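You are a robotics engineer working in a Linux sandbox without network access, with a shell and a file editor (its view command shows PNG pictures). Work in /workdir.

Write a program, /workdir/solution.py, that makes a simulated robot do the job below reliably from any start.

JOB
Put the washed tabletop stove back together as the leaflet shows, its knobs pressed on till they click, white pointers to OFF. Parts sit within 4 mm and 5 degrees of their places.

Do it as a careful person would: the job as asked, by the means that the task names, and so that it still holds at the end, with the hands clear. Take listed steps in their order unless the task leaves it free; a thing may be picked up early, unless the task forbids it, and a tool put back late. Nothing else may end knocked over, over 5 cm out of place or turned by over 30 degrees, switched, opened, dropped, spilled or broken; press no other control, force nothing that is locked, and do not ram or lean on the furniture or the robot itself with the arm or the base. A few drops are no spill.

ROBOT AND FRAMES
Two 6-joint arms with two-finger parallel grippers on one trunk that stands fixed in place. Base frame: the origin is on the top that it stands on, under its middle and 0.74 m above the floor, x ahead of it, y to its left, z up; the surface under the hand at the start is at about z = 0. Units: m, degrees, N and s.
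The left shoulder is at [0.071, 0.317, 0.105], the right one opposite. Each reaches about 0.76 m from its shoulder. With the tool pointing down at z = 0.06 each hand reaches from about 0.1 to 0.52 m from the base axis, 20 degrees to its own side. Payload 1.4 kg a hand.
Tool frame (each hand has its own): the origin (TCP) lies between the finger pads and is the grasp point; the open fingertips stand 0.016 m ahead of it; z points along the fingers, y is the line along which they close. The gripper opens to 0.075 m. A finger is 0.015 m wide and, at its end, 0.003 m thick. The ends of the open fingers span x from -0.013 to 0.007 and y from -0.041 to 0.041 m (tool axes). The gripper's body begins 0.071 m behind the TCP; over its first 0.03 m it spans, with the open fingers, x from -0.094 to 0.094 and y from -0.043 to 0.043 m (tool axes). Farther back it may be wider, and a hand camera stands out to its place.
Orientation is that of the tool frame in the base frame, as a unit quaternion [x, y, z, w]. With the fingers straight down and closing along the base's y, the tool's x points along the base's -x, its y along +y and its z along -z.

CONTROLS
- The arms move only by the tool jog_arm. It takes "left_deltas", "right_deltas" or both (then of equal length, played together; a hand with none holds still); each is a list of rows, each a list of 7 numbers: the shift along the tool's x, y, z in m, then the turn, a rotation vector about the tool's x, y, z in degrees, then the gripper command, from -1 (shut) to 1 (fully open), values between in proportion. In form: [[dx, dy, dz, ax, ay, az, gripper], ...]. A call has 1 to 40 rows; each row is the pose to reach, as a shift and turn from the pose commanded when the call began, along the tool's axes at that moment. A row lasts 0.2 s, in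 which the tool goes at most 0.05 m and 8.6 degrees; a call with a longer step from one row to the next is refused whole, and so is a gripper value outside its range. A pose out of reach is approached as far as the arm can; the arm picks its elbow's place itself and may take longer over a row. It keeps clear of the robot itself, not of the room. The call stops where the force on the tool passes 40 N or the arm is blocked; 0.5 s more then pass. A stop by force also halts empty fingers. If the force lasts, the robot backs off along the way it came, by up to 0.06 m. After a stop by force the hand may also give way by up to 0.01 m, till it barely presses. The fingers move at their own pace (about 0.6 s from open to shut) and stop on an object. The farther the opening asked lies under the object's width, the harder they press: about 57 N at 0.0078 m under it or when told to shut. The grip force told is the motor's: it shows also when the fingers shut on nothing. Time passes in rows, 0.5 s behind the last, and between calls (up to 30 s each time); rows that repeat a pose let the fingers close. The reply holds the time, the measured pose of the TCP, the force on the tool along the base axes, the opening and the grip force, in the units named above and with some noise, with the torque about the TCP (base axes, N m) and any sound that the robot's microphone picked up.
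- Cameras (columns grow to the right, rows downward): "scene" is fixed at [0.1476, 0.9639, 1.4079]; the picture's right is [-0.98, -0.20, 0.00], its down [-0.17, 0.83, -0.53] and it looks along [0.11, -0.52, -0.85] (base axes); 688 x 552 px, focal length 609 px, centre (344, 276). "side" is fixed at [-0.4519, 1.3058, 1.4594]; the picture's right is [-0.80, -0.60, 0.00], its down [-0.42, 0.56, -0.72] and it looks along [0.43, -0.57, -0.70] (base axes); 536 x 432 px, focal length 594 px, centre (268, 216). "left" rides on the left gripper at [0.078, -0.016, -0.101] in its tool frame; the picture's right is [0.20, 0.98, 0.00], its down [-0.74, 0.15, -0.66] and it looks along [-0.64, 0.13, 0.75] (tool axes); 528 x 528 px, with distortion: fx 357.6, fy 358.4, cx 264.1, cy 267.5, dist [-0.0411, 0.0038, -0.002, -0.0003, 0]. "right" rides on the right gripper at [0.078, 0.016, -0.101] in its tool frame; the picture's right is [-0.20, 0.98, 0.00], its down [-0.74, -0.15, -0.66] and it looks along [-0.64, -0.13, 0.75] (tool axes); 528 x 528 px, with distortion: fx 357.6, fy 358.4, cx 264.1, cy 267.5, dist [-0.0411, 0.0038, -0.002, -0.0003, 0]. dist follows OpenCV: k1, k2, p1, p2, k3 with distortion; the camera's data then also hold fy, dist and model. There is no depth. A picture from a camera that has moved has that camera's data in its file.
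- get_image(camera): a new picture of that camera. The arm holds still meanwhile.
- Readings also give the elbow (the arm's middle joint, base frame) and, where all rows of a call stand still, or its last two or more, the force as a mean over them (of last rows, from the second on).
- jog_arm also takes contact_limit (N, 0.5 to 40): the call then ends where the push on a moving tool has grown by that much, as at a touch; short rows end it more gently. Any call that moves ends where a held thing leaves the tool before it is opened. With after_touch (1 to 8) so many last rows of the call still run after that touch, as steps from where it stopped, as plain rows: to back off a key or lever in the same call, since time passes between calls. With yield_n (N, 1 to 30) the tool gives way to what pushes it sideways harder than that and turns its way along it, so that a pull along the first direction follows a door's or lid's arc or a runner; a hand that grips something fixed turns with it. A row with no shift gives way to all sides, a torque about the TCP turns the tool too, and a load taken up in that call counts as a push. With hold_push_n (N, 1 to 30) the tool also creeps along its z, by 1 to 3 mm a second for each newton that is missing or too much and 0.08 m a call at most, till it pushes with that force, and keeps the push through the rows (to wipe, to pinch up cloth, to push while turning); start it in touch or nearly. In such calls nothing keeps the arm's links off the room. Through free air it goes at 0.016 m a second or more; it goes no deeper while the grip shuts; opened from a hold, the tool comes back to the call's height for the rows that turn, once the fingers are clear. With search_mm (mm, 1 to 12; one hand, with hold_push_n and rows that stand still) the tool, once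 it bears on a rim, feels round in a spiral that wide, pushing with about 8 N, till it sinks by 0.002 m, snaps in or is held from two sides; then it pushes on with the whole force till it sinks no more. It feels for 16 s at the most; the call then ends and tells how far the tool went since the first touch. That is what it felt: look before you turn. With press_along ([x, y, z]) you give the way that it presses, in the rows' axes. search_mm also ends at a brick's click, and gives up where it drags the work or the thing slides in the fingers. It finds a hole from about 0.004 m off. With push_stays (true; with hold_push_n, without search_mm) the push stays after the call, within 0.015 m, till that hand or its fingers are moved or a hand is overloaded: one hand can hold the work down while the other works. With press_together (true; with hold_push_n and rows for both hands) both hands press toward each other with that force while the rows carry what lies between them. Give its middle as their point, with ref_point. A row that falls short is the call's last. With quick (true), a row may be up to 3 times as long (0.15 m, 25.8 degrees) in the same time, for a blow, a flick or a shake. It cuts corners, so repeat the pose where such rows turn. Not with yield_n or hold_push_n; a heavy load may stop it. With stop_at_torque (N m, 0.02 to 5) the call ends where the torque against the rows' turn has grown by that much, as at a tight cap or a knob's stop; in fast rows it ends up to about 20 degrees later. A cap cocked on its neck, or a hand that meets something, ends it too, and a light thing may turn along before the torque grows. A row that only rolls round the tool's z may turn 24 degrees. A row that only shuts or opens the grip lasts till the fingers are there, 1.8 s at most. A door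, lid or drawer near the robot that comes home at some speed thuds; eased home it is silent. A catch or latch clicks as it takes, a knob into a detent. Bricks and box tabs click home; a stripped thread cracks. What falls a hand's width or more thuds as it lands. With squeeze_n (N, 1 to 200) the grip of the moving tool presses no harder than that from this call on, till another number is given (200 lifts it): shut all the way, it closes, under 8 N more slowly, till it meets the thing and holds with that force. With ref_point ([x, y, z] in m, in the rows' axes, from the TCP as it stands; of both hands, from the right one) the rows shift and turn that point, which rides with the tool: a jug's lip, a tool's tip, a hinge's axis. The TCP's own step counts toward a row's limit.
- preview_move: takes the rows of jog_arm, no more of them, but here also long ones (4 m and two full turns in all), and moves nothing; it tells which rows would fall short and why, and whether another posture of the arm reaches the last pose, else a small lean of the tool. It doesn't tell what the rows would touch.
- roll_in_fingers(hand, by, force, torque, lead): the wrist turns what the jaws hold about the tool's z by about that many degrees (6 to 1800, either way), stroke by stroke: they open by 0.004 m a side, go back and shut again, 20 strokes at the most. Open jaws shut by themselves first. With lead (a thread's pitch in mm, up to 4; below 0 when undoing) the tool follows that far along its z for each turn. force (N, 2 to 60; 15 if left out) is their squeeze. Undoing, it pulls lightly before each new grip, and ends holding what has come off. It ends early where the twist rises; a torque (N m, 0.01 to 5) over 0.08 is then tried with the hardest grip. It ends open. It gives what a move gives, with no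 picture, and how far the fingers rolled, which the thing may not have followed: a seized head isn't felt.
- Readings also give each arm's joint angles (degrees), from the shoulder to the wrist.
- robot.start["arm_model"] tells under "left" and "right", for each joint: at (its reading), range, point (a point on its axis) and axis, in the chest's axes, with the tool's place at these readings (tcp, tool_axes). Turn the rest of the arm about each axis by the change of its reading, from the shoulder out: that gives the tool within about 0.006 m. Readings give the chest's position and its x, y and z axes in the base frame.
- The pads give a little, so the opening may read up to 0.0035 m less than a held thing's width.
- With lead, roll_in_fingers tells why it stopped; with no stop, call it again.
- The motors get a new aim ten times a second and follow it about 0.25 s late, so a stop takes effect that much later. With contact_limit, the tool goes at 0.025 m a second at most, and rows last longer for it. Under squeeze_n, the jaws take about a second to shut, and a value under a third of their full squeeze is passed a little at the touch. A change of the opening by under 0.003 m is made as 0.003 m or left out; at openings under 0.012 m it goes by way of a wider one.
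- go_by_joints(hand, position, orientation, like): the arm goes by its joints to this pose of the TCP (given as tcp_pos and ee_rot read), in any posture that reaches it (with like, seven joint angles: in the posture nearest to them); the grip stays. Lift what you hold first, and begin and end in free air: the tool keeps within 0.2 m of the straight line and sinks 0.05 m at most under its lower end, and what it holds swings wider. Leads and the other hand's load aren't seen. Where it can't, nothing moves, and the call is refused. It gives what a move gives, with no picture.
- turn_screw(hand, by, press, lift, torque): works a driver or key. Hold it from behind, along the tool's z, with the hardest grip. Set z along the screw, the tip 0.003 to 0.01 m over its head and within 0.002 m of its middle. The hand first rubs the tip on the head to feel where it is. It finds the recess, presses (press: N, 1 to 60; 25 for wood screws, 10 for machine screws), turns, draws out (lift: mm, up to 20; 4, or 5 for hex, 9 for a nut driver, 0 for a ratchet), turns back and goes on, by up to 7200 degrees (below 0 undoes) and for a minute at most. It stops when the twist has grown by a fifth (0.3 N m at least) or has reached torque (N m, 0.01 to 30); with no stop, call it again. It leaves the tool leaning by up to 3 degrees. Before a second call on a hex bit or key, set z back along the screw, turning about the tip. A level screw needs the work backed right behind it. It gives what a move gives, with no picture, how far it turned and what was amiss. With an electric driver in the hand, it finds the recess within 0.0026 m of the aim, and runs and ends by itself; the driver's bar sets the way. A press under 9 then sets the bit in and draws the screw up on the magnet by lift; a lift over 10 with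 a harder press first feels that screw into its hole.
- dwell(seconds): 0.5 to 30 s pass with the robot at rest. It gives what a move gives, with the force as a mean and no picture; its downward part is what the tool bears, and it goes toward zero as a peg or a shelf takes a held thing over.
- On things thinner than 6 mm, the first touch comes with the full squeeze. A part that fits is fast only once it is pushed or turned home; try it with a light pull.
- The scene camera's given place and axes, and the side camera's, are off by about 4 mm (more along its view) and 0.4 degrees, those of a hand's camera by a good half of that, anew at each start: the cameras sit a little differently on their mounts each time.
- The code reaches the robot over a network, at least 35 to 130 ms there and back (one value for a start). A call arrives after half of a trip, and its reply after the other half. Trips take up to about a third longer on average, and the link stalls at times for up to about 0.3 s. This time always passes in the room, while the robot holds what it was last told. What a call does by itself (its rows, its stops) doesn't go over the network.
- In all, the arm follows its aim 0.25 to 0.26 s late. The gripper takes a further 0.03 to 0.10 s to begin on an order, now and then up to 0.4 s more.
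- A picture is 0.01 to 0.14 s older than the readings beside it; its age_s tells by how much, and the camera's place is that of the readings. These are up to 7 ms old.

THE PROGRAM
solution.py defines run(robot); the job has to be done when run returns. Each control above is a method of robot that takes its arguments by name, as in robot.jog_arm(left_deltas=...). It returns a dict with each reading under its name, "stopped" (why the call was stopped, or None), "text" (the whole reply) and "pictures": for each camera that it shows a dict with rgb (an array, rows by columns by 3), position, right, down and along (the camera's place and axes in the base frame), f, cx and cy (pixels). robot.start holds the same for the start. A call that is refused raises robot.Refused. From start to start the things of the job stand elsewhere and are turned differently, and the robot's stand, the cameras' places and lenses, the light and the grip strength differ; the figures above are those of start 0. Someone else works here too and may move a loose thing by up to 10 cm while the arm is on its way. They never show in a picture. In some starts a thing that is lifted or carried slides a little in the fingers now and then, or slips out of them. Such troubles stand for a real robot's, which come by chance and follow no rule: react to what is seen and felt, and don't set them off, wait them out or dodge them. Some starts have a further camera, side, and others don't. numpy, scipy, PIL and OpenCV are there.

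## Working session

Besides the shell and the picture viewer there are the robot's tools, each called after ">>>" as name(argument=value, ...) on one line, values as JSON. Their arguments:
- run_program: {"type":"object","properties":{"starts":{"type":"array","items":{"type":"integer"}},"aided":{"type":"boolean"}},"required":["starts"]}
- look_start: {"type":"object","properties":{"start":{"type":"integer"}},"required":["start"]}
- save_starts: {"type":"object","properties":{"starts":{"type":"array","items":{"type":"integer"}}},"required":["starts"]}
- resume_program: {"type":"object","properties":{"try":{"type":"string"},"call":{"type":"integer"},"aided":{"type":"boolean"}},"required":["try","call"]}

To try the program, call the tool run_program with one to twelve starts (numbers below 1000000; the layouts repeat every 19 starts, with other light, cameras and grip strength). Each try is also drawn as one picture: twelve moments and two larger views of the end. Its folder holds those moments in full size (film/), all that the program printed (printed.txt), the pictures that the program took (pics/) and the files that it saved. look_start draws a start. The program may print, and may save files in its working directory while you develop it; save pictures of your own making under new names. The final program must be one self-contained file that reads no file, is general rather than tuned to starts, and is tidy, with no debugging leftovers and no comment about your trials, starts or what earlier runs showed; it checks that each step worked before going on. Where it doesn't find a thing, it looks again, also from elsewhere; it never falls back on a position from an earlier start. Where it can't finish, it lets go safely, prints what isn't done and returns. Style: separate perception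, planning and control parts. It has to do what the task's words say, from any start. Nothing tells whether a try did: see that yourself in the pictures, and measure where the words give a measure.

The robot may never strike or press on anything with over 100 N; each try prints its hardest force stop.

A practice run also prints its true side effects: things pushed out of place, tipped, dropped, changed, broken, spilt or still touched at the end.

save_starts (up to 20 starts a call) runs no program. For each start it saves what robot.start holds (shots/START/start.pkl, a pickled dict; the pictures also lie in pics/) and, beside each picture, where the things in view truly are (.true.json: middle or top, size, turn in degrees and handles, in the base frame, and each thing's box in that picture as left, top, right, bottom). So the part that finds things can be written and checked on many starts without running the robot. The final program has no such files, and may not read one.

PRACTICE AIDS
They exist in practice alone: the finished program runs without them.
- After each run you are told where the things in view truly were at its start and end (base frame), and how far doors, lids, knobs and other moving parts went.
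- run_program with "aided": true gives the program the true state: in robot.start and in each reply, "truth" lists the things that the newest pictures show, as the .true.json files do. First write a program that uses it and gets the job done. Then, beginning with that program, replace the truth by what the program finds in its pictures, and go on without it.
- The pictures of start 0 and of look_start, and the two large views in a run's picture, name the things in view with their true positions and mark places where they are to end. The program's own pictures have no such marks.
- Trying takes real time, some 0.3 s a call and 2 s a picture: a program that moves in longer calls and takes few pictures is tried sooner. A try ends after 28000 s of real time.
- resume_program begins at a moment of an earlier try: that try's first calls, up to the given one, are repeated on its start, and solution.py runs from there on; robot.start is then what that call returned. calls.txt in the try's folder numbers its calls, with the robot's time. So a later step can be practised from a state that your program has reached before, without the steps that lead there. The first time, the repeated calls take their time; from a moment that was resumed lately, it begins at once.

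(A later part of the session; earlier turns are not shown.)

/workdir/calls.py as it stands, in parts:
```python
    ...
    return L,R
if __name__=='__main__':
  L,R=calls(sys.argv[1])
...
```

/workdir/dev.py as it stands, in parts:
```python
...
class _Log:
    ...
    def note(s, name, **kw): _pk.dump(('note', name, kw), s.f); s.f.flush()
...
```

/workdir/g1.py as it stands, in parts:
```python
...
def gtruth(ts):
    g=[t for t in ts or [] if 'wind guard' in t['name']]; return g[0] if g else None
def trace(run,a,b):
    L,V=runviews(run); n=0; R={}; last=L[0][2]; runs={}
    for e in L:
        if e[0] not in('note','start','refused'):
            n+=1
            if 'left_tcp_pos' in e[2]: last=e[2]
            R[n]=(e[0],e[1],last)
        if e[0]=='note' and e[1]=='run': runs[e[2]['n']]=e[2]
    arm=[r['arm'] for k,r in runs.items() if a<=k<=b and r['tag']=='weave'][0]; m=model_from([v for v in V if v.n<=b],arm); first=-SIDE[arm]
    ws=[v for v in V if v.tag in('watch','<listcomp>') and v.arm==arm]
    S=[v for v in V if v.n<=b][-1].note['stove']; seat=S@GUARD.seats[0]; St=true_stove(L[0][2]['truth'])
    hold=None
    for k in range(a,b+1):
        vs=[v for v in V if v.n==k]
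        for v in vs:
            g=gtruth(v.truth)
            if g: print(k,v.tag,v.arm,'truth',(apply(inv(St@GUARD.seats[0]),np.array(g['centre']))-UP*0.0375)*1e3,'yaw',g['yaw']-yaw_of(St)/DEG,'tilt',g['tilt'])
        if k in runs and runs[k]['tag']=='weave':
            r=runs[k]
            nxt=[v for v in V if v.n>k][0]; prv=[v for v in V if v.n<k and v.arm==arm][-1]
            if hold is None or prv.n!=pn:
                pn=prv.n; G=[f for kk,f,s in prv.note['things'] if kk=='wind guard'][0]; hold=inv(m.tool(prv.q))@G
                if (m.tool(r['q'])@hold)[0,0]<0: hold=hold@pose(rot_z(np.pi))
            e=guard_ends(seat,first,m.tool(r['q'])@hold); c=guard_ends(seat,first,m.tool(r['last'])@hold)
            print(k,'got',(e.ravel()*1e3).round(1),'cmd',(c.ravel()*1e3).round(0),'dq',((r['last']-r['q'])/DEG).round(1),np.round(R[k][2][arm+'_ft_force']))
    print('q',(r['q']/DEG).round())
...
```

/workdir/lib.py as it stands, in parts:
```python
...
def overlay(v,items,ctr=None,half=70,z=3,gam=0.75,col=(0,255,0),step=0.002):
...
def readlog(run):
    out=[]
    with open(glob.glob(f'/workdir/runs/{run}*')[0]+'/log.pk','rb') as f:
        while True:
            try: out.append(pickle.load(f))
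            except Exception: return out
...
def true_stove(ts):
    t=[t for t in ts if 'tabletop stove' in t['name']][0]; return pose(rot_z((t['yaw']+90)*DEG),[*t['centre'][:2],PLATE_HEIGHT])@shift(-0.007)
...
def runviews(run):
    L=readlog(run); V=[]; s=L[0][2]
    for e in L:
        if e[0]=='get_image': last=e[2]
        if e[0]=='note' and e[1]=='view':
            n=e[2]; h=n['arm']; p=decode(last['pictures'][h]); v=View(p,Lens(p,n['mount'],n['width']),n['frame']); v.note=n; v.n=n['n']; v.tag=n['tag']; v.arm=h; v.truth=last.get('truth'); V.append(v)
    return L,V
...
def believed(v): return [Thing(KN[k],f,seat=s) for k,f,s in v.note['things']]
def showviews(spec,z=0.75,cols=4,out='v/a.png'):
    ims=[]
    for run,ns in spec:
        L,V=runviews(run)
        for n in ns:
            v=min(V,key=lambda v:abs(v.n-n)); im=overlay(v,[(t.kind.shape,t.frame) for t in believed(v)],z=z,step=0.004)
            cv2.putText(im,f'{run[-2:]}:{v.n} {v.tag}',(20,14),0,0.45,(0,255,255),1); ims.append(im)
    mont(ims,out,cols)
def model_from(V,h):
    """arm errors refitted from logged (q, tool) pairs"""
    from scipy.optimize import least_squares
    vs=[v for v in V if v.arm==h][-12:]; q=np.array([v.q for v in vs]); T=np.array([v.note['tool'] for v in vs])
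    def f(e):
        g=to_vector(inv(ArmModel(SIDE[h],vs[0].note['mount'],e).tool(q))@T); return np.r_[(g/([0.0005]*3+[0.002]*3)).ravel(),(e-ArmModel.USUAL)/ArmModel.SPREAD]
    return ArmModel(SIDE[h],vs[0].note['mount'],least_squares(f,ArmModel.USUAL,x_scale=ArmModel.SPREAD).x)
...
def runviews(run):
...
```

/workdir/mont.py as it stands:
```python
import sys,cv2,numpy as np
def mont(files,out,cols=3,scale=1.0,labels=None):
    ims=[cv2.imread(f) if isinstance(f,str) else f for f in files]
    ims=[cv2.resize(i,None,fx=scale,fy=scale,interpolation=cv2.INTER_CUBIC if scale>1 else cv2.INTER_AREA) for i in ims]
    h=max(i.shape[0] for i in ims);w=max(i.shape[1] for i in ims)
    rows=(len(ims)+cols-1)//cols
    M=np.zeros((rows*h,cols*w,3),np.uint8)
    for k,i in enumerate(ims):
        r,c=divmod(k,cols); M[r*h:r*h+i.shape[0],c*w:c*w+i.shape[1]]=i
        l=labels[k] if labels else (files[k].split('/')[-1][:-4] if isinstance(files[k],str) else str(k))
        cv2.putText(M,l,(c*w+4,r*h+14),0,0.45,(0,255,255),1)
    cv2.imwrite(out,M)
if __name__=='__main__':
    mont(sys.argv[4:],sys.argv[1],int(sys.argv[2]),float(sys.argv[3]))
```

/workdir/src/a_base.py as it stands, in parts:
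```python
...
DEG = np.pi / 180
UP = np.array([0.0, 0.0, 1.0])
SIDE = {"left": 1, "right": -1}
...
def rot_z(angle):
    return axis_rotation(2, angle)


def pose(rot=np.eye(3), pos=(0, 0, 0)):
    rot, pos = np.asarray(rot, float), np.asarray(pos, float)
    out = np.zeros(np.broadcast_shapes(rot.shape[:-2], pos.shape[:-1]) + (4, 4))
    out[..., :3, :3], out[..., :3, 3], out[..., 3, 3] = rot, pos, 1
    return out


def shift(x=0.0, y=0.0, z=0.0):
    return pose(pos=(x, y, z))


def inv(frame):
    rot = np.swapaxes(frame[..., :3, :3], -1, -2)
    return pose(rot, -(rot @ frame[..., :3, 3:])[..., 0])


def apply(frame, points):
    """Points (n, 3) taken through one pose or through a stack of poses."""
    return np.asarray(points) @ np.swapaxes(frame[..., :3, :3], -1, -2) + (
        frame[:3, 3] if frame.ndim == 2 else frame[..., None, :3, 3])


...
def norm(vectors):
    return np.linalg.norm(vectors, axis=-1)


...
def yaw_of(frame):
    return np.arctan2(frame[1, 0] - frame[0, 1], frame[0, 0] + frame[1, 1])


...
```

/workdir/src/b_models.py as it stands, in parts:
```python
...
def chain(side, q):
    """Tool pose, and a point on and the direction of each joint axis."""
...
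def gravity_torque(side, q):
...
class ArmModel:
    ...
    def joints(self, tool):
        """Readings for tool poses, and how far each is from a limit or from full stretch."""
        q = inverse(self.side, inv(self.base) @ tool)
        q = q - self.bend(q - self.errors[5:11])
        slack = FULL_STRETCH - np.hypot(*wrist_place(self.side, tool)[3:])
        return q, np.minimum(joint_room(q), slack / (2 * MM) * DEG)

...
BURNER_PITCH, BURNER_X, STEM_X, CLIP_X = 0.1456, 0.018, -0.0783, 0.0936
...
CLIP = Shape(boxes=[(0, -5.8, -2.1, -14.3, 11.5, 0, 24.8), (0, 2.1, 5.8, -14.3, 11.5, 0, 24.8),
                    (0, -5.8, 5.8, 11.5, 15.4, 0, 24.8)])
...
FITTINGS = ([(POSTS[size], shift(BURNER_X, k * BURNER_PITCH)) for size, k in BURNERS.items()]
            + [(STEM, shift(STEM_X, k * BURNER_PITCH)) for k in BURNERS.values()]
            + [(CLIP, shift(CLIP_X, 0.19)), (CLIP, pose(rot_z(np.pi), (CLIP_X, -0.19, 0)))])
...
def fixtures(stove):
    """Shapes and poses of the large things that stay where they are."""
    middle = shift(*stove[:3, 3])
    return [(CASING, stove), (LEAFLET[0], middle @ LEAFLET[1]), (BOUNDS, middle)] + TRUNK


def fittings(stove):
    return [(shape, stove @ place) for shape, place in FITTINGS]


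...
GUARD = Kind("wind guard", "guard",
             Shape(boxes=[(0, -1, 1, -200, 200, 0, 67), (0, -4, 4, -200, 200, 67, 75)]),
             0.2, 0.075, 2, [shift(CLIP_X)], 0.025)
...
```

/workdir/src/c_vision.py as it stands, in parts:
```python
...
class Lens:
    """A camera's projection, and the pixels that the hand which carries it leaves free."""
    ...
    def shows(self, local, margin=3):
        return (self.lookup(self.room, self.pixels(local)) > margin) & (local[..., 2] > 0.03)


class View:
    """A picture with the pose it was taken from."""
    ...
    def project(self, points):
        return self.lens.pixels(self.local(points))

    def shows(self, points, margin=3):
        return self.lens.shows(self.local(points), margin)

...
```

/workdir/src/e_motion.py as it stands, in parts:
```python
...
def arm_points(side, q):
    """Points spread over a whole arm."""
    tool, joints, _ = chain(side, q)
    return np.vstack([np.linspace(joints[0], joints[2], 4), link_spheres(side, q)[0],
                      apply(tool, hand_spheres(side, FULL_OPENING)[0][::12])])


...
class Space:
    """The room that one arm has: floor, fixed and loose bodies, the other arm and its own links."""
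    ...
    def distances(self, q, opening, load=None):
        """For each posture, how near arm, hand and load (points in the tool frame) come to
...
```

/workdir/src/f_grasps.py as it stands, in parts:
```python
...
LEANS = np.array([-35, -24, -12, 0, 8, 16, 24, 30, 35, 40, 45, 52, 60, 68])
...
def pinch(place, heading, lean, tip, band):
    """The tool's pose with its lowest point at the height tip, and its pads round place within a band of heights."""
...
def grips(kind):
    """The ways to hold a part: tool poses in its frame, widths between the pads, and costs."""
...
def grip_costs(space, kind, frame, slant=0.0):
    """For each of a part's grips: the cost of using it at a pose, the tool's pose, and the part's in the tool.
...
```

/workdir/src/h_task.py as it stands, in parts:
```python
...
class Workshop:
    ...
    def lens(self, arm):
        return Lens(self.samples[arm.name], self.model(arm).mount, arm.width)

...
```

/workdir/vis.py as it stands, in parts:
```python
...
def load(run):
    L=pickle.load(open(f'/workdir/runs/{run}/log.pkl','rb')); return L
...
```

View /workdir/v/a.png

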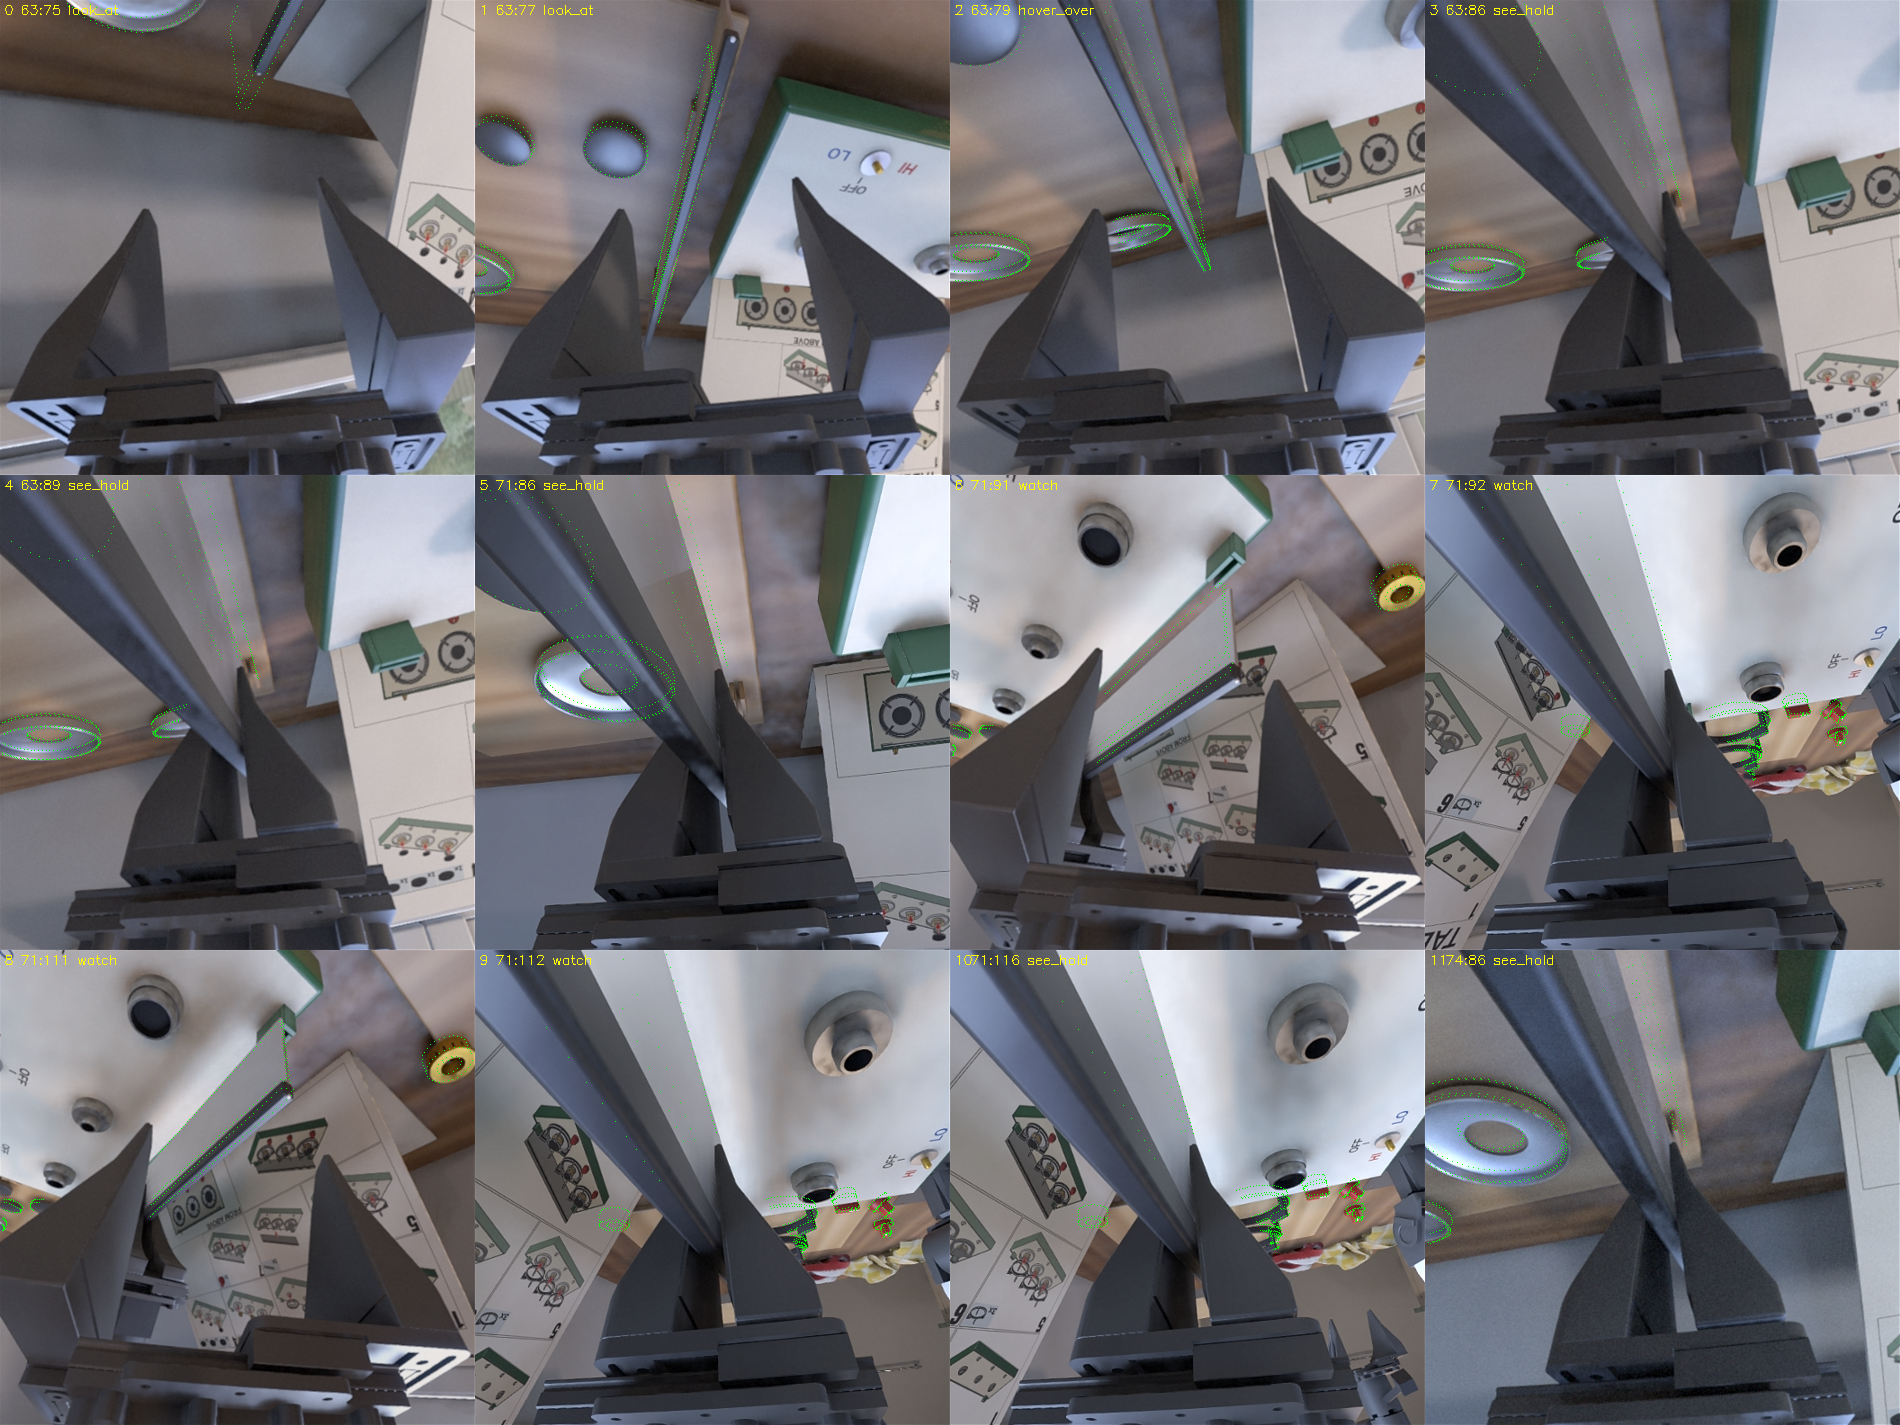

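```bash
cd /workdir; export OMP_NUM_THREADS=1; cat > g3.py <<'E'
from lib import *
def ends(spec,out='v/a.png',half=75,z=3,cols=4):
    ims=[]
    for run,ns in spec:
        L,V=runviews(run)
        for n in ns:
            c=[v for v in V if abs(v.n-n)<=1 and v.tag in('watch','<listcomp>','look_at')]
            S=c[0].note['stove']
            for v in c:
                clip=apply(S,[CLIP_X,0.19*SIDE[v.arm],0.035])
                if norm(v.eye-clip)<0.28 and v.shows(clip,10) and v.note['width']>0.05:
                    nxt=[w for w in V if w.n>n+0][0]
                    G=[t for t in believed(nxt) if t.kind is GUARD][0]
                    im=overlay(v,[(CLIP,S@FITTINGS[6 if v.arm=='left' else 7][1],(255,0,0))],ctr=clip,half=half,z=z,step=0.004)
                    g=[t for t in v.truth or [] if 'wind guard' in t['name']]
                    cv2.putText(im,f'{run[-2:]}:{v.n} '+(str((np.array(g[0]['centre'])*1e3).round().tolist())+' t%s'%g[0]['tilt'] if g else ''),(20,14),0,0.45,(0,255,255),1); ims.append(im)
    mont(ims,out,cols)
if __name__=='__main__':
    ends([('018_start60',[91,111,139,167,185]),('018_start65',[90,110,138,156]),('018_start74',[92,112]),('018_start71',[112])])
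E
python3 g3.py
```

```text
(no output)
```

View /workdir/v/a.png

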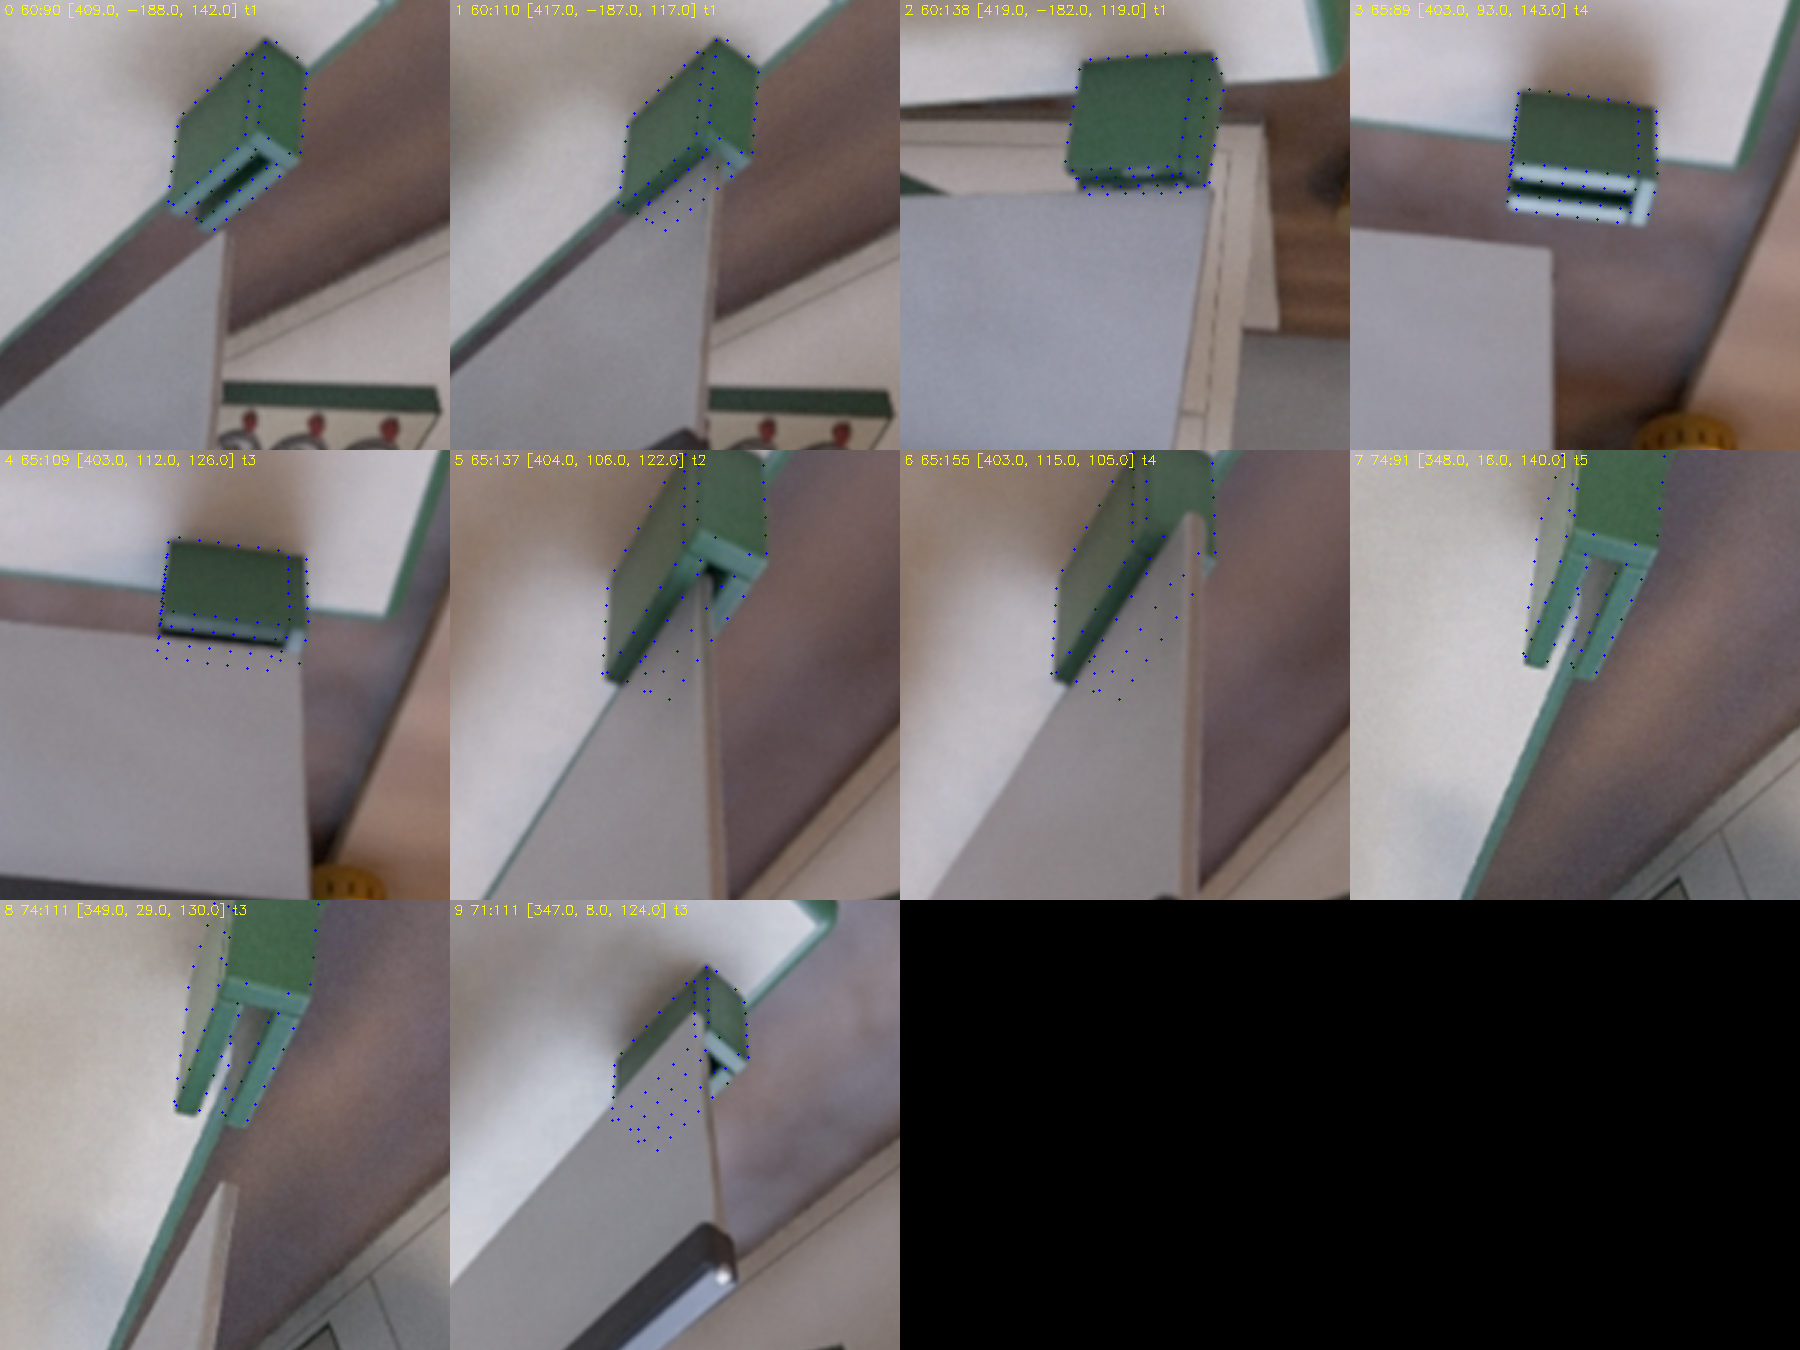

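```bash
cd /workdir; export OMP_NUM_THREADS=1; cat plan.py | head -30; sed -n 80,100p lib.py; cat > g4.py <<'E'
from plan import *
L,V=runviews('018_start70'); v=V[-1]; S=v.note['stove']; th=believed(v); g=[t for t in th if t.kind is GUARD][0]
M={h:model_from(V,h) for h in SIDE}
print(S[:3,3],g.frame[:3,3],len(th))
for h in SIDE:
    o='left' if h=='right' else 'right'
    bodies=fixtures(S)+fittings(S)+[(t.kind.shape,t.frame) for t in th if t is not g]
    sp=Space(M[h],bodies,arm_points(SIDE[o],np.array([75*SIDE[o],-8,94,78,0,0])*DEG),0.06)
    a=grip_costs(sp,GUARD,g.frame)[0]+grips(GUARD)[2]; b=grip_costs(sp,GUARD,S@GUARD.seats[0])[0]
    print(h,LEANS); print(np.c_[a.reshape(-1,len(LEANS))[:,3:11],b.reshape(-1,len(LEANS))[:,3:11]].round(1))
E
python3 g4.py
```

```text
from lib import *
s0,_=shot(0); mounts={h:inv(read_pose(s0,h))@camera_pose(s0['pictures'][h]) for h in SIDE}
def spaces(S,things,without):
    B=fixtures(S)+fittings(S)+[(t.kind.shape,t.frame) for t in things if t is not without]
    M={h:ArmModel(SIDE[h],mounts[h]) for h in SIDE}
    return {h:Space(M[h],B,arm_points(-SIDE[h],parking(Space(M['left' if h=='right' else 'right'],B,np.array([[0,0,5.]]),0.05))),0.05) for h in SIDE}
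def tilted(t,S):
    if t.tilt<5 or t.kind is GUARD: return t
    p=t.middle; y=p[1]-S[1,3]; f=t.kind.family
    d=180 if f=='knob' or p[0]<0.2 else -90 if f=='ring' and y<0.28 or f=='bowl' and y<-0.56 else 0
    t.frame=pose(rot_z(d*DEG)@rot_y(t.tilt*DEG)@rot_z(-d*DEG)@t.frame[:3,:3],p)@shift(z=-t.kind.height/2); return t
def layout(i):
    s,ts=shot(i); S=true_stove(ts); return S,[tilted(t,S) for t in truth_things(ts)]+[Thing(KNOB,pose(rot_z(i*1.3),[*k,0])) for k in pickle.load(open('extra_knobs.pkl','rb'))[i]]
if __name__=='__main__':
 for i in (range(int(sys.argv[1]),19,2) if len(sys.argv)==2 else map(int,sys.argv[2:])):
    S,th=layout(i); out=[]; spots=board_spots(th); holders=[dataclasses.replace(t) for t in th if t.kind is GUARD]; t0=time.time()
    for step in STEPS:
        todo=sorted([(k,j) for k in step for j in range(len(k.seats))],key=lambda kj:kj[0].seats[kj[1]][1,3]*(-1 if kj[0].family in('bowl','cover') else 1))
        for k,j in todo:
            seat=S@k.seats[j]; txt=''; cur=None
            for _ in range(3):
                c=[cur] if cur else [t for t in th if t.kind is k and t.seat is None]
                if not c: txt='?'; break
                P=[]
                for t in c:
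                    if k.family in('bowl','support'): stops=[S@x for n,x in enumerate(k.seats) if n!=j]
                    elif k is GUARD: stops=[]
                    else: stops=[S@pose(rot_z(a*DEG),(-0.066,y,0)) for y in(-.073,.073) for a in(range(0,360,45) if k is KNOB else[0])]
                    stops=[x for x in stops if not any(o.kind.family==k.family and norm((o.frame-x)[:3,3])<0.03 for o in th)]
                    stops=[(x,k.is_wide) for x in stops]+([] if k is GUARD else [(x,False) for x in free_spots(spots,k,[o for o in th if o.seat is None]+holders)])
        g=to_vector(inv(ArmModel(SIDE[h],vs[0].note['mount'],e).tool(q))@T); return np.r_[(g/([0.0005]*3+[0.002]*3)).ravel(),(e-ArmModel.USUAL)/ArmModel.SPREAD]
    return ArmModel(SIDE[h],vs[0].note['mount'],least_squares(f,ArmModel.USUAL,x_scale=ArmModel.SPREAD).x)
_rv=runviews
def runviews(run):
    L,V=_rv(run); last=L[0][2]; Q={}; n=0
    for e in L:
        if e[0] not in('note','start','refused'):
            n+=1
            if 'left_tcp_pos' in e[2]: last=e[2]
            Q[n]=last
    for v in V: v.reply=Q[v.n]; v.q=posture_of(v.reply,v.arm)
    return L,V
[0.33 0.14 0.06] [ 0.39 -0.14  0.01] 14
left [-35 -24 -12   0   8  16  24  30  35  40  45  52  60  68]
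[[inf inf inf inf inf inf inf inf inf inf inf 1.9 2.2 2.7 3.3 4. ]
 [inf inf inf inf inf inf inf inf inf inf inf inf 2.8 3.1 3.7 4.3]
 [inf inf inf inf inf inf 7.  inf inf inf inf inf inf inf inf inf]
 [inf inf inf inf inf inf inf inf inf inf 1.7 1.6 1.9 2.4 3.1 3.8]
 [inf inf inf inf inf inf inf inf inf inf inf 2.1 2.2 2.5 3.1 3.8]
 [inf inf inf inf inf inf inf inf inf inf inf inf 2.8 2.9 3.4 4. ]
 [inf inf inf inf inf inf inf inf inf inf 1.7 1.3 1.8 2.3 3.  3.8]
 [inf inf inf inf inf inf inf inf inf inf inf 1.8 1.8 2.3 3.  3.8]
 [inf inf inf inf inf inf inf inf inf inf inf inf 2.2 2.4 3.  3.8]
 [inf inf inf inf inf inf inf inf inf inf inf 1.2 1.7 2.3 2.9 3.7]
 [inf inf inf inf inf inf inf inf inf inf inf 1.6 1.7 2.3 2.9 3.7]
 [inf inf inf inf inf inf inf inf inf inf inf 2.3 1.9 2.3 2.9 3.7]]
right [-35 -24 -12   0   8  16  24  30  35  40  45  52  60  68]
[[2.  2.1 2.4 2.8 3.3 inf inf inf inf inf inf inf inf inf 2.9 3.3]
 [2.3 2.4 2.7 3.1 3.6 4.1 inf inf inf inf inf inf inf inf 3.5 3.3]
 [3.1 3.1 3.4 3.8 4.3 4.8 5.4 inf inf inf inf inf inf inf inf 3.3]
 [1.  1.1 1.4 1.8 2.3 inf inf inf inf inf inf inf inf inf inf 3.4]
 [1.4 1.4 1.7 2.1 2.6 3.1 inf inf inf inf inf inf inf inf inf 3.9]
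 [2.3 2.1 2.4 2.8 3.3 3.8 4.3 inf inf inf inf inf inf inf inf 4.3]
 [0.1 0.1 0.4 0.8 1.3 inf inf inf inf inf inf inf inf inf inf inf]
 [0.7 0.4 0.7 1.1 1.6 2.  inf inf inf inf inf inf inf inf inf inf]
 [2.  1.1 1.4 1.8 2.3 2.7 3.3 inf inf inf inf inf inf inf inf inf]
 [1.5 1.1 1.4 1.8 2.2 inf inf inf inf inf inf inf inf inf inf inf]
 [inf 1.4 1.7 2.1 2.5 3.  inf inf inf inf inf inf inf inf inf inf]
 [inf 2.1 2.4 2.8 3.2 3.7 4.2 inf inf inf inf inf inf inf inf inf]]
```

```bash
cd /workdir; export OMP_NUM_THREADS=1; cat >> g4.py <<'E'
seat=S@GUARD.seats[0]
for y in (0,-60,-90,-120):
  for lean in (16,24,30,35):
    tool=seat@pinch((0,y),90,lean,49,(67,75))
    for hov in (0,0.059):
        q,room=M['right'].joints(shift(z=hov)@tool)
        print(y,lean,hov,(q/DEG).round(),round(room/DEG,1),np.round(np.array(sp.distances(q,0.03)).ravel()*1e3) if room>-0.5 else '',end=' | ')
    print()
E
python3 g4.py | tail -16
```

```text
0 16 0 [nan nan nan nan nan nan] -57.3  | 0 16 0.059 [nan nan nan nan nan nan] -57.3  | 
0 24 0 [nan nan nan nan nan nan] -57.3  | 0 24 0.059 [nan nan nan nan nan nan] -57.3  | 
0 30 0 [nan nan nan nan nan nan] -57.3  | 0 30 0.059 [nan nan nan nan nan nan] -57.3  | 
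0 35 0 [nan nan nan nan nan nan] -57.3  | 0 35 0.059 [nan nan nan nan nan nan] -57.3  | 
-60 16 0 [nan nan nan nan nan nan] -57.3  | -60 16 0.059 [nan nan nan nan nan nan] -57.3  | 
-60 24 0 [nan nan nan nan nan nan] -57.3  | -60 24 0.059 [nan nan nan nan nan nan] -57.3  | 
-60 30 0 [ 42.  49.  36.  71. -24. -44.] 4.7 [ 40. 105.] | -60 30 0.059 [nan nan nan nan nan nan] -57.3  | 
-60 35 0 [ 41.  43.  49.  61. -27. -44.] 12.2 [ 40. 105.] | -60 35 0.059 [nan nan nan nan nan nan] -57.3  | 
-90 16 0 [nan nan nan nan nan nan] -57.3  | -90 16 0.059 [nan nan nan nan nan nan] -57.3  | 
-90 24 0 [ 41.  49.  36.  77. -20. -47.] 4.5 [ 40. 105.] | -90 24 0.059 [nan nan nan nan nan nan] -57.3  | 
-90 30 0 [ 40.  41.  50.  66. -25. -47.] 12.7 [ 40. 105.] | -90 30 0.059 [nan nan nan nan nan nan] -57.3  | 
-90 35 0 [ 38.  37.  59.  58. -29. -46.] 19.8 [ 40. 105.] | -90 35 0.059 [ 38.  44.  33.  78. -29. -46.] 3.5 [ 40. 164.] | 
-120 16 0 [ 40.  51.  30.  86. -14. -49.] 1.6 [ 40. 105.] | -120 16 0.059 [nan nan nan nan nan nan] -57.3  | 
-120 24 0 [ 38.  41.  50.  72. -21. -50.] 12.3 [ 40. 105.] | -120 24 0.059 [nan nan nan nan nan nan] -57.3  | 
-120 30 0 [ 37.  36.  60.  64. -26. -50.] 20.1 [ 40. 105.] | -120 30 0.059 [ 37.  43.  32.  83. -26. -50.] 3.3 [ 40. 164.] | 
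-120 35 0 [ 35.  32.  67.  57. -30. -49.] 26.8 [ 40. 105.] | -120 35 0.059 [ 35.  36.  46.  74. -30. -50.] 9.9 [ 40. 164.] | 
```

```bash
cd /workdir; export OMP_NUM_THREADS=1; cat > g5.py <<'E'
from lib import *
rows=[]
for run in sorted(glob.glob('runs/01[5678]_start*')):
    L=readlog(os.path.basename(run)); n=0; last=L[0][2]; R={}; truth=None; ev=[]
    for e in L:
        if e[0] not in('note','start','refused'):
            n+=1
            if 'left_tcp_pos' in e[2]: last=e[2]
            R[n]=(e[0],e[1],last,e[2].get('truth'))
    runs=[e[2] for e in L if e[0]=='note' and e[1]=='run']
    prev={}
    for r in runs:
        h=r['arm']; k=r['n']; w=R[k][2][h+'_gripper_width']; p=prev.get(h); prev[h]=r['q']
        if r['tag']!='travel' or p is None or k+1 not in R or R[k+1][0]!='get_image': continue
        g=[t for t in R[k+1][3] or [] if 'wind guard' in t['name']]
        tool,pts,ax=chain(SIDE[h],r['q']); held=bool(g) and w<0.009 and g[0]['centre'][2]>0.115 and norm(tool[:3,3]-g[0]['centre'])<0.1
        if not held and w<0.07: continue
        tau=(np.cross(np.array(g[0]['centre'])-pts,-UP)*ax).sum(1) if held else np.zeros(6)
        rows.append((held,r['last']-r['q'],tau,np.sign(r['q']-p),gravity_torque(SIDE[h],r['q']),run,k))
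    del L
pickle.dump(rows,open('g5.pkl','wb'))
H=np.array([r[0] for r in rows]); dq,tau,sg,gt=(np.array([r[i] for r in rows]) for i in (1,2,3,4))
print(H.sum(),len(H))
for j in range(6):
    A=np.c_[tau[:,j],sg[:,j],gt[:,j],np.ones(len(H))]; x=np.linalg.lstsq(A,dq[:,j]/DEG,rcond=None)[0]; res=dq[:,j]/DEG-A@x
    print(j,x,'rms free',res[~H].std().round(2),'held',np.sqrt((res[H]**2).mean()).round(2),'tau range',tau[H,j].min().round(3),tau[H,j].max().round(3))
for r in rows:
    if r[0]: print(r[5][5:],r[6],(r[1]/DEG).round(1),(r[2]*1e3).round())
E
python3 g5.py | head -50
```

```text
59 2202
0 [ 0.    0.23  0.   -0.02] rms free 0.27 held 0.21 tau range 0.0 0.0
1 [-1.39  0.28  0.05 -0.05] rms free 0.4 held 0.69 tau range 0.339 0.527
2 [-1.01  0.41 -0.22  0.82] rms free 0.74 held 0.65 tau range 0.245 0.372
3 [-20.75   0.27   0.18  -0.05] rms free 0.97 held 0.6 tau range -0.001 0.132
4 [-13.33   0.23  -1.67   0.01] rms free 0.56 held 0.56 tau range -0.119 0.119
5 [31.36  0.27 -8.73 -0.03] rms free 0.37 held 0.44 tau range -0.008 0.021
015_start28 469 [ 0.2  0.2 -1.1 -1.5 -0.9 -0.2] [  0. 427. 301.  60.  22.   2.]
015_start28 513 [-0.3 -0.  -1.2 -0.9 -0.3 -0.3] [  0. 360. 279.  35. -11.  -1.]
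015_start57 460 [ 0.  -0.8  0.4 -2.3 -1.5 -0.2] [  0. 496. 354. 115.  82.   1.]
016_start61 437 [ 0.1  0.2 -0.6 -1.5 -1.6 -0.3] [  0. 463. 316.  75.  82.  -3.]
016_start63 540 [-0.2 -0.5 -0.3 -1.7 -1.3 -0.4] [  0. 461. 319.  78.  74.  -4.]
016_start63 557 [ 0.1 -0.2 -0.2 -1.5 -0.4 -0. ] [  0. 459. 321.  80.  76.  -4.]
016_start63 574 [-0.1 -0.1 -0.2 -1.5 -0.6 -0.1] [  0. 457. 330.  85.  83.  -4.]
016_start63 591 [-0.1  0.1 -0.7 -1.5 -0.7 -0.1] [  0. 454. 339.  91.  90.  -5.]
016_start63 641 [-0.2 -0.  -1.2 -1.6 -1.4 -0.2] [  0. 457. 316.  75.  74.  -4.]
016_start63 658 [-0.1 -0.1 -0.8 -1.1 -0.3  0. ] [  0. 459. 321.  79.  77.  -4.]
016_start63 675 [-0.   0.3 -0.9 -0.9 -0.5 -0.2] [  0. 456. 334.  88.  85.  -4.]
016_start63 692 [-0.1 -0.2 -0.5 -1.  -0.4  0.3] [  0. 456. 346.  99.  80.  -3.]
016_start67 492 [ 0.2  0.3 -1.4 -1.5 -1.5 -0.5] [  0. 486. 334.  93.  70.  -1.]
016_start68 492 [ 0.1 -0.6  0.  -2.3 -1.6 -0.2] [  0. 495. 328.  92.  67.   0.]
016_start68 509 [ 0.2 -0.3  0.2 -1.6 -0.2  0.3] [  0. 500. 329.  95.  70.   1.]
016_start68 526 [ 0.   0.5 -0.9 -1.  -0.2 -0.2] [  0. 497. 339. 100.  77.  -1.]
016_start68 543 [ 0.3 -0.1 -0.1 -1.6 -0.2 -0.1] [  0. 496. 349. 105.  84.  -0.]
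016_start68 585 [ 0.4  0.4 -1.4 -0.2  0.9  0.5] [  0. 374. 281.  39. -17.  -2.]
016_start69 408 [-0.3  0.3 -0.7 -1.1 -1.1 -0.7] [  0. 413. 298.  55.  28.  -2.]
016_start69 425 [-0.1  0.1 -0.7 -0.5 -0.2 -0.3] [  0. 417. 296.  54.  30.  -3.]
016_start69 442 [-0.1  0.  -0.3 -1.1 -0.2 -0.2] [  0. 415. 306.  61.  35.  -3.]
016_start69 459 [-0.  -0.1 -0.2 -1.1 -0.3 -0.4] [  0. 413. 327.  78.  52.  -5.]
017_start58 77 [ 0.2 -0.  -1.  -1.3 -1.2 -0.1] [  0. 423. 304.  60.  43.   0.]
017_start62 85 [ 0.2  0.4 -1.4 -0.3 -0.9  0.3] [  0. 383. 283.  40.  34.   2.]
017_start63 91 [ 0.3 -0.2 -0.3 -2.2 -1.2 -0.4] [  0. 458. 317.  77.  72.  -3.]
017_start70 89 [-0.  -0.4 -0.4 -2.6 -1.7 -0.3] [  0. 527. 370. 128.  93.  -0.]
017_start70 134 [ 0.1 -0.  -0.7 -1.5 -0.1  0.5] [  0. 527. 372. 132.  85.   2.]
017_start70 206 [-0.   0.  -1.2 -0.8  1.3 -0.1] [  0. 365. 280.  29. -63.   1.]
017_start70 251 [-0.3  0.3 -0.4 -0.   0.4 -0.4] [  0. 372. 282.  35. -44.  -0.]
017_start70 278 [ 0.3 -1.   0.5 -0.8  2.   0.5] [  0. 353. 271.  19. -84.   1.]
017_start70 286 [ 0.3  0.6  0.4 -1.4  2.6  0.7] [   0.  339.  271.   19. -118.   -0.]
017_start70 294 [ 0.3 -0.4  0.8 -1.1  2.7  0.3] [   0.  342.  268.   17. -118.   -1.]
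017_start70 302 [ 0.2 -0.7  0.9 -1.4  2.8  0.2] [   0.  342.  267.   16. -118.   -1.]
017_start70 310 [ 0.1 -0.8  1.1 -1.4  2.7  0.1] [   0.  343.  267.   16. -119.   -1.]
017_start70 318 [-0.   1.7  2.  -2.3  4.3  0.9] [   0.  343.  277.   25. -115.   -1.]
017_start70 327 [ 0.1  1.6  2.1 -1.5  3.8  0.9] [   0.  346.  265.   13. -115.   -1.]
017_start72 85 [ 0.1  0.  -1.  -1.6 -1.4 -0.7] [  0. 452. 311.  70.  54.  -2.]
017_start72 130 [ 0.2  0.1 -0.4 -1.4 -0.2  0.5] [  0. 459. 300.  67.  42.  -1.]
017_start72 175 [-0.3 -0.  -0.8 -1.6 -1.6 -0.6] [  0. 458. 323.  81.  67.  -3.]
017_start72 202 [-0.3 -2.   0.2 -1.9 -1.4 -0.2] [  0. 462. 325.  79.  67.  -3.]
017_start72 247 [-0.2  0.2 -0.7 -1.3 -1.7  0. ] [  0. 455. 336.  90.  73.  -4.]
017_start74 79 [ 0.2  0.1 -1.1 -0.7 -0.6 -0.1] [  0. 409. 301.  60. -19.  17.]
017_start74 124 [ 0.2  0.3 -1.4 -0.8 -0.4  0.6] [  0. 427. 315.  74. -18.  21.]
```

```bash
cd /workdir; export OMP_NUM_THREADS=1; cat > g6.py <<'E'
from lib import *
D=[]
for run in sorted(glob.glob('runs/01[5678]_start*')):
    run=os.path.basename(run); L,V=runviews(run); T0=L[0][2]['truth']
    g0=[t for t in T0 if 'wind guard' in t['name']]
    for i in range(len(V)-2):
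        a,b,c=V[i:i+3]
        G=[t for t in believed(a) if t.kind is GUARD]
        if not G or G[0].frame[2,3]>0.03 or a.tag!='look_at' or b.tag!='look_at' or a.arm!=b.arm: continue
        ends=apply(G[0].frame,[[0,-0.2,0.075],[0,0.2,0.075]])
        if norm(a.project(ends[0])-[264,117])>25 or norm(b.project(ends[1])-[264,117])>25: continue
        S=a.note['stove']; St=true_stove(T0); g=g0[0]
        tr=shift(*(S-St)[:3,3])@pose(rot_z((g['yaw']+90)*DEG),np.array(g['centre'])-UP*0.0375)
        G2=[t for t in believed(c) if t.kind is GUARD]
        f=lambda F:(apply(inv(tr),F[:3,3])*1e3).round()
        print(run,a.n,'guess',f(G[0].frame),round((yaw_of(inv(tr)@G[0].frame)/DEG+90)%180-90,1),'found',f(G2[0].frame) if G2 else None)
        for v in (a,b,c): v.rgb=v.rgb.astype('u1'); v.truth=v.reply=None
        D.append(dict(run=run,views=[a,b],next=c,guess=G[0].frame,truth=tr,S=S,things=[(t.kind.name,t.frame) for t in believed(a) if t.kind is not GUARD]))
        for v in (a,b,c): v.__dict__={k:x for k,x in v.__dict__.items()}
        break
out=[{**d,'views':[(v.rgb,v.lens.__dict__,v.frame) for v in d['views']+[d['next']]],'next':None} for d in D]
pickle.dump(out,open('g6.pkl','wb'))
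E
python3 g6.py
```

```text
015_start28 453 guess [ -0. -10.  -1.] 0.5 found [-1.  1.  1.]
016_start61 423 guess [-0.  2. -1.] 0.0 found [ 1.  1. -0.]
016_start63 526 guess [ -0. -11.  -1.] 0.5 found [1. 2. 0.]
016_start67 480 guess [-1.  1. -1.] 0.0 found [ 2.  0. -2.]
016_start68 478 guess [-1. -0. -1.] -0.5 found [ 1.  1. -2.]
016_start69 396 guess [ -0. -37.  -1.] 0.0 found [ 1. -1. -5.]
017_start58 65 guess [-0. -5. -1.] 1.5 found [ 1.  2. -2.]
017_start60 73 guess [ 2.  4. -1.] -0.5 found [1. 3. 2.]
017_start62 73 guess [ 1.  2. -1.] 0.0 found [ 2.  2. -2.]
017_start63 75 guess [ 0. -1. -1.] 0.5 found [1. 3. 0.]
017_start70 73 guess [-3.  2. -1.] -0.5 found [ 1.  1. -2.]
017_start71 73 guess [ -0. -42.  -1.] 0.5 found [-2. 10. -1.]
017_start72 73 guess [-1. 11. -1.] 0.5 found [  8. -13.   2.]
017_start74 67 guess [ 6.  4. -1.] 0.5 found [ 12. -24.   3.]
018_start60 73 guess [ 0.  2. -1.] -0.5 found [1. 3. 2.]
018_start63 75 guess [  0. -29.  -1.] 0.5 found [11. -3. -2.]
018_start65 73 guess [-0.  1. -1.] -1.0 found [ 2.  0. -2.]
018_start68 65 guess [-1.  3. -1.] -0.5 found [1. 2. 1.]
018_start70 73 guess [-2.  2. -1.] -0.5 found [ 1.  2. -0.]
018_start71 73 guess [ -0. -46.  -1.] 0.5 found [-2.  9. -0.]
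018_start72 69 guess [-1. 29. -1.] 0.5 found [ 1.  0. -1.]
018_start74 75 guess [ 6.  4. -1.] 0.5 found [ 12. -30.   2.]
```

```bash
cd /workdir; export OMP_NUM_THREADS=1; cat >> lib.py <<'E'
def mkview(t):
    l=Lens.__new__(Lens); l.__dict__=t[1]; return View({'rgb':t[0]},l,t[2])
E
cat > t.py <<'E'
from lib import *
D=pickle.load(open('g6.pkl','rb')); ims=[]
for d in D:
    if d['run'] in ('017_start71','017_start72','018_start74','018_start63','018_start70','018_start60'):
        for t in d['views'][:2]:
            v=mkview(t); im=overlay(v,[(GUARD.shape,d['truth'])],z=0.9,step=0.008); cv2.putText(im,d['run'],(20,14),0,0.45,(0,255,255),1); ims.append(im)
mont(ims,'v/a.png',4)
E
python3 t.py
```

```text
(no output)
```

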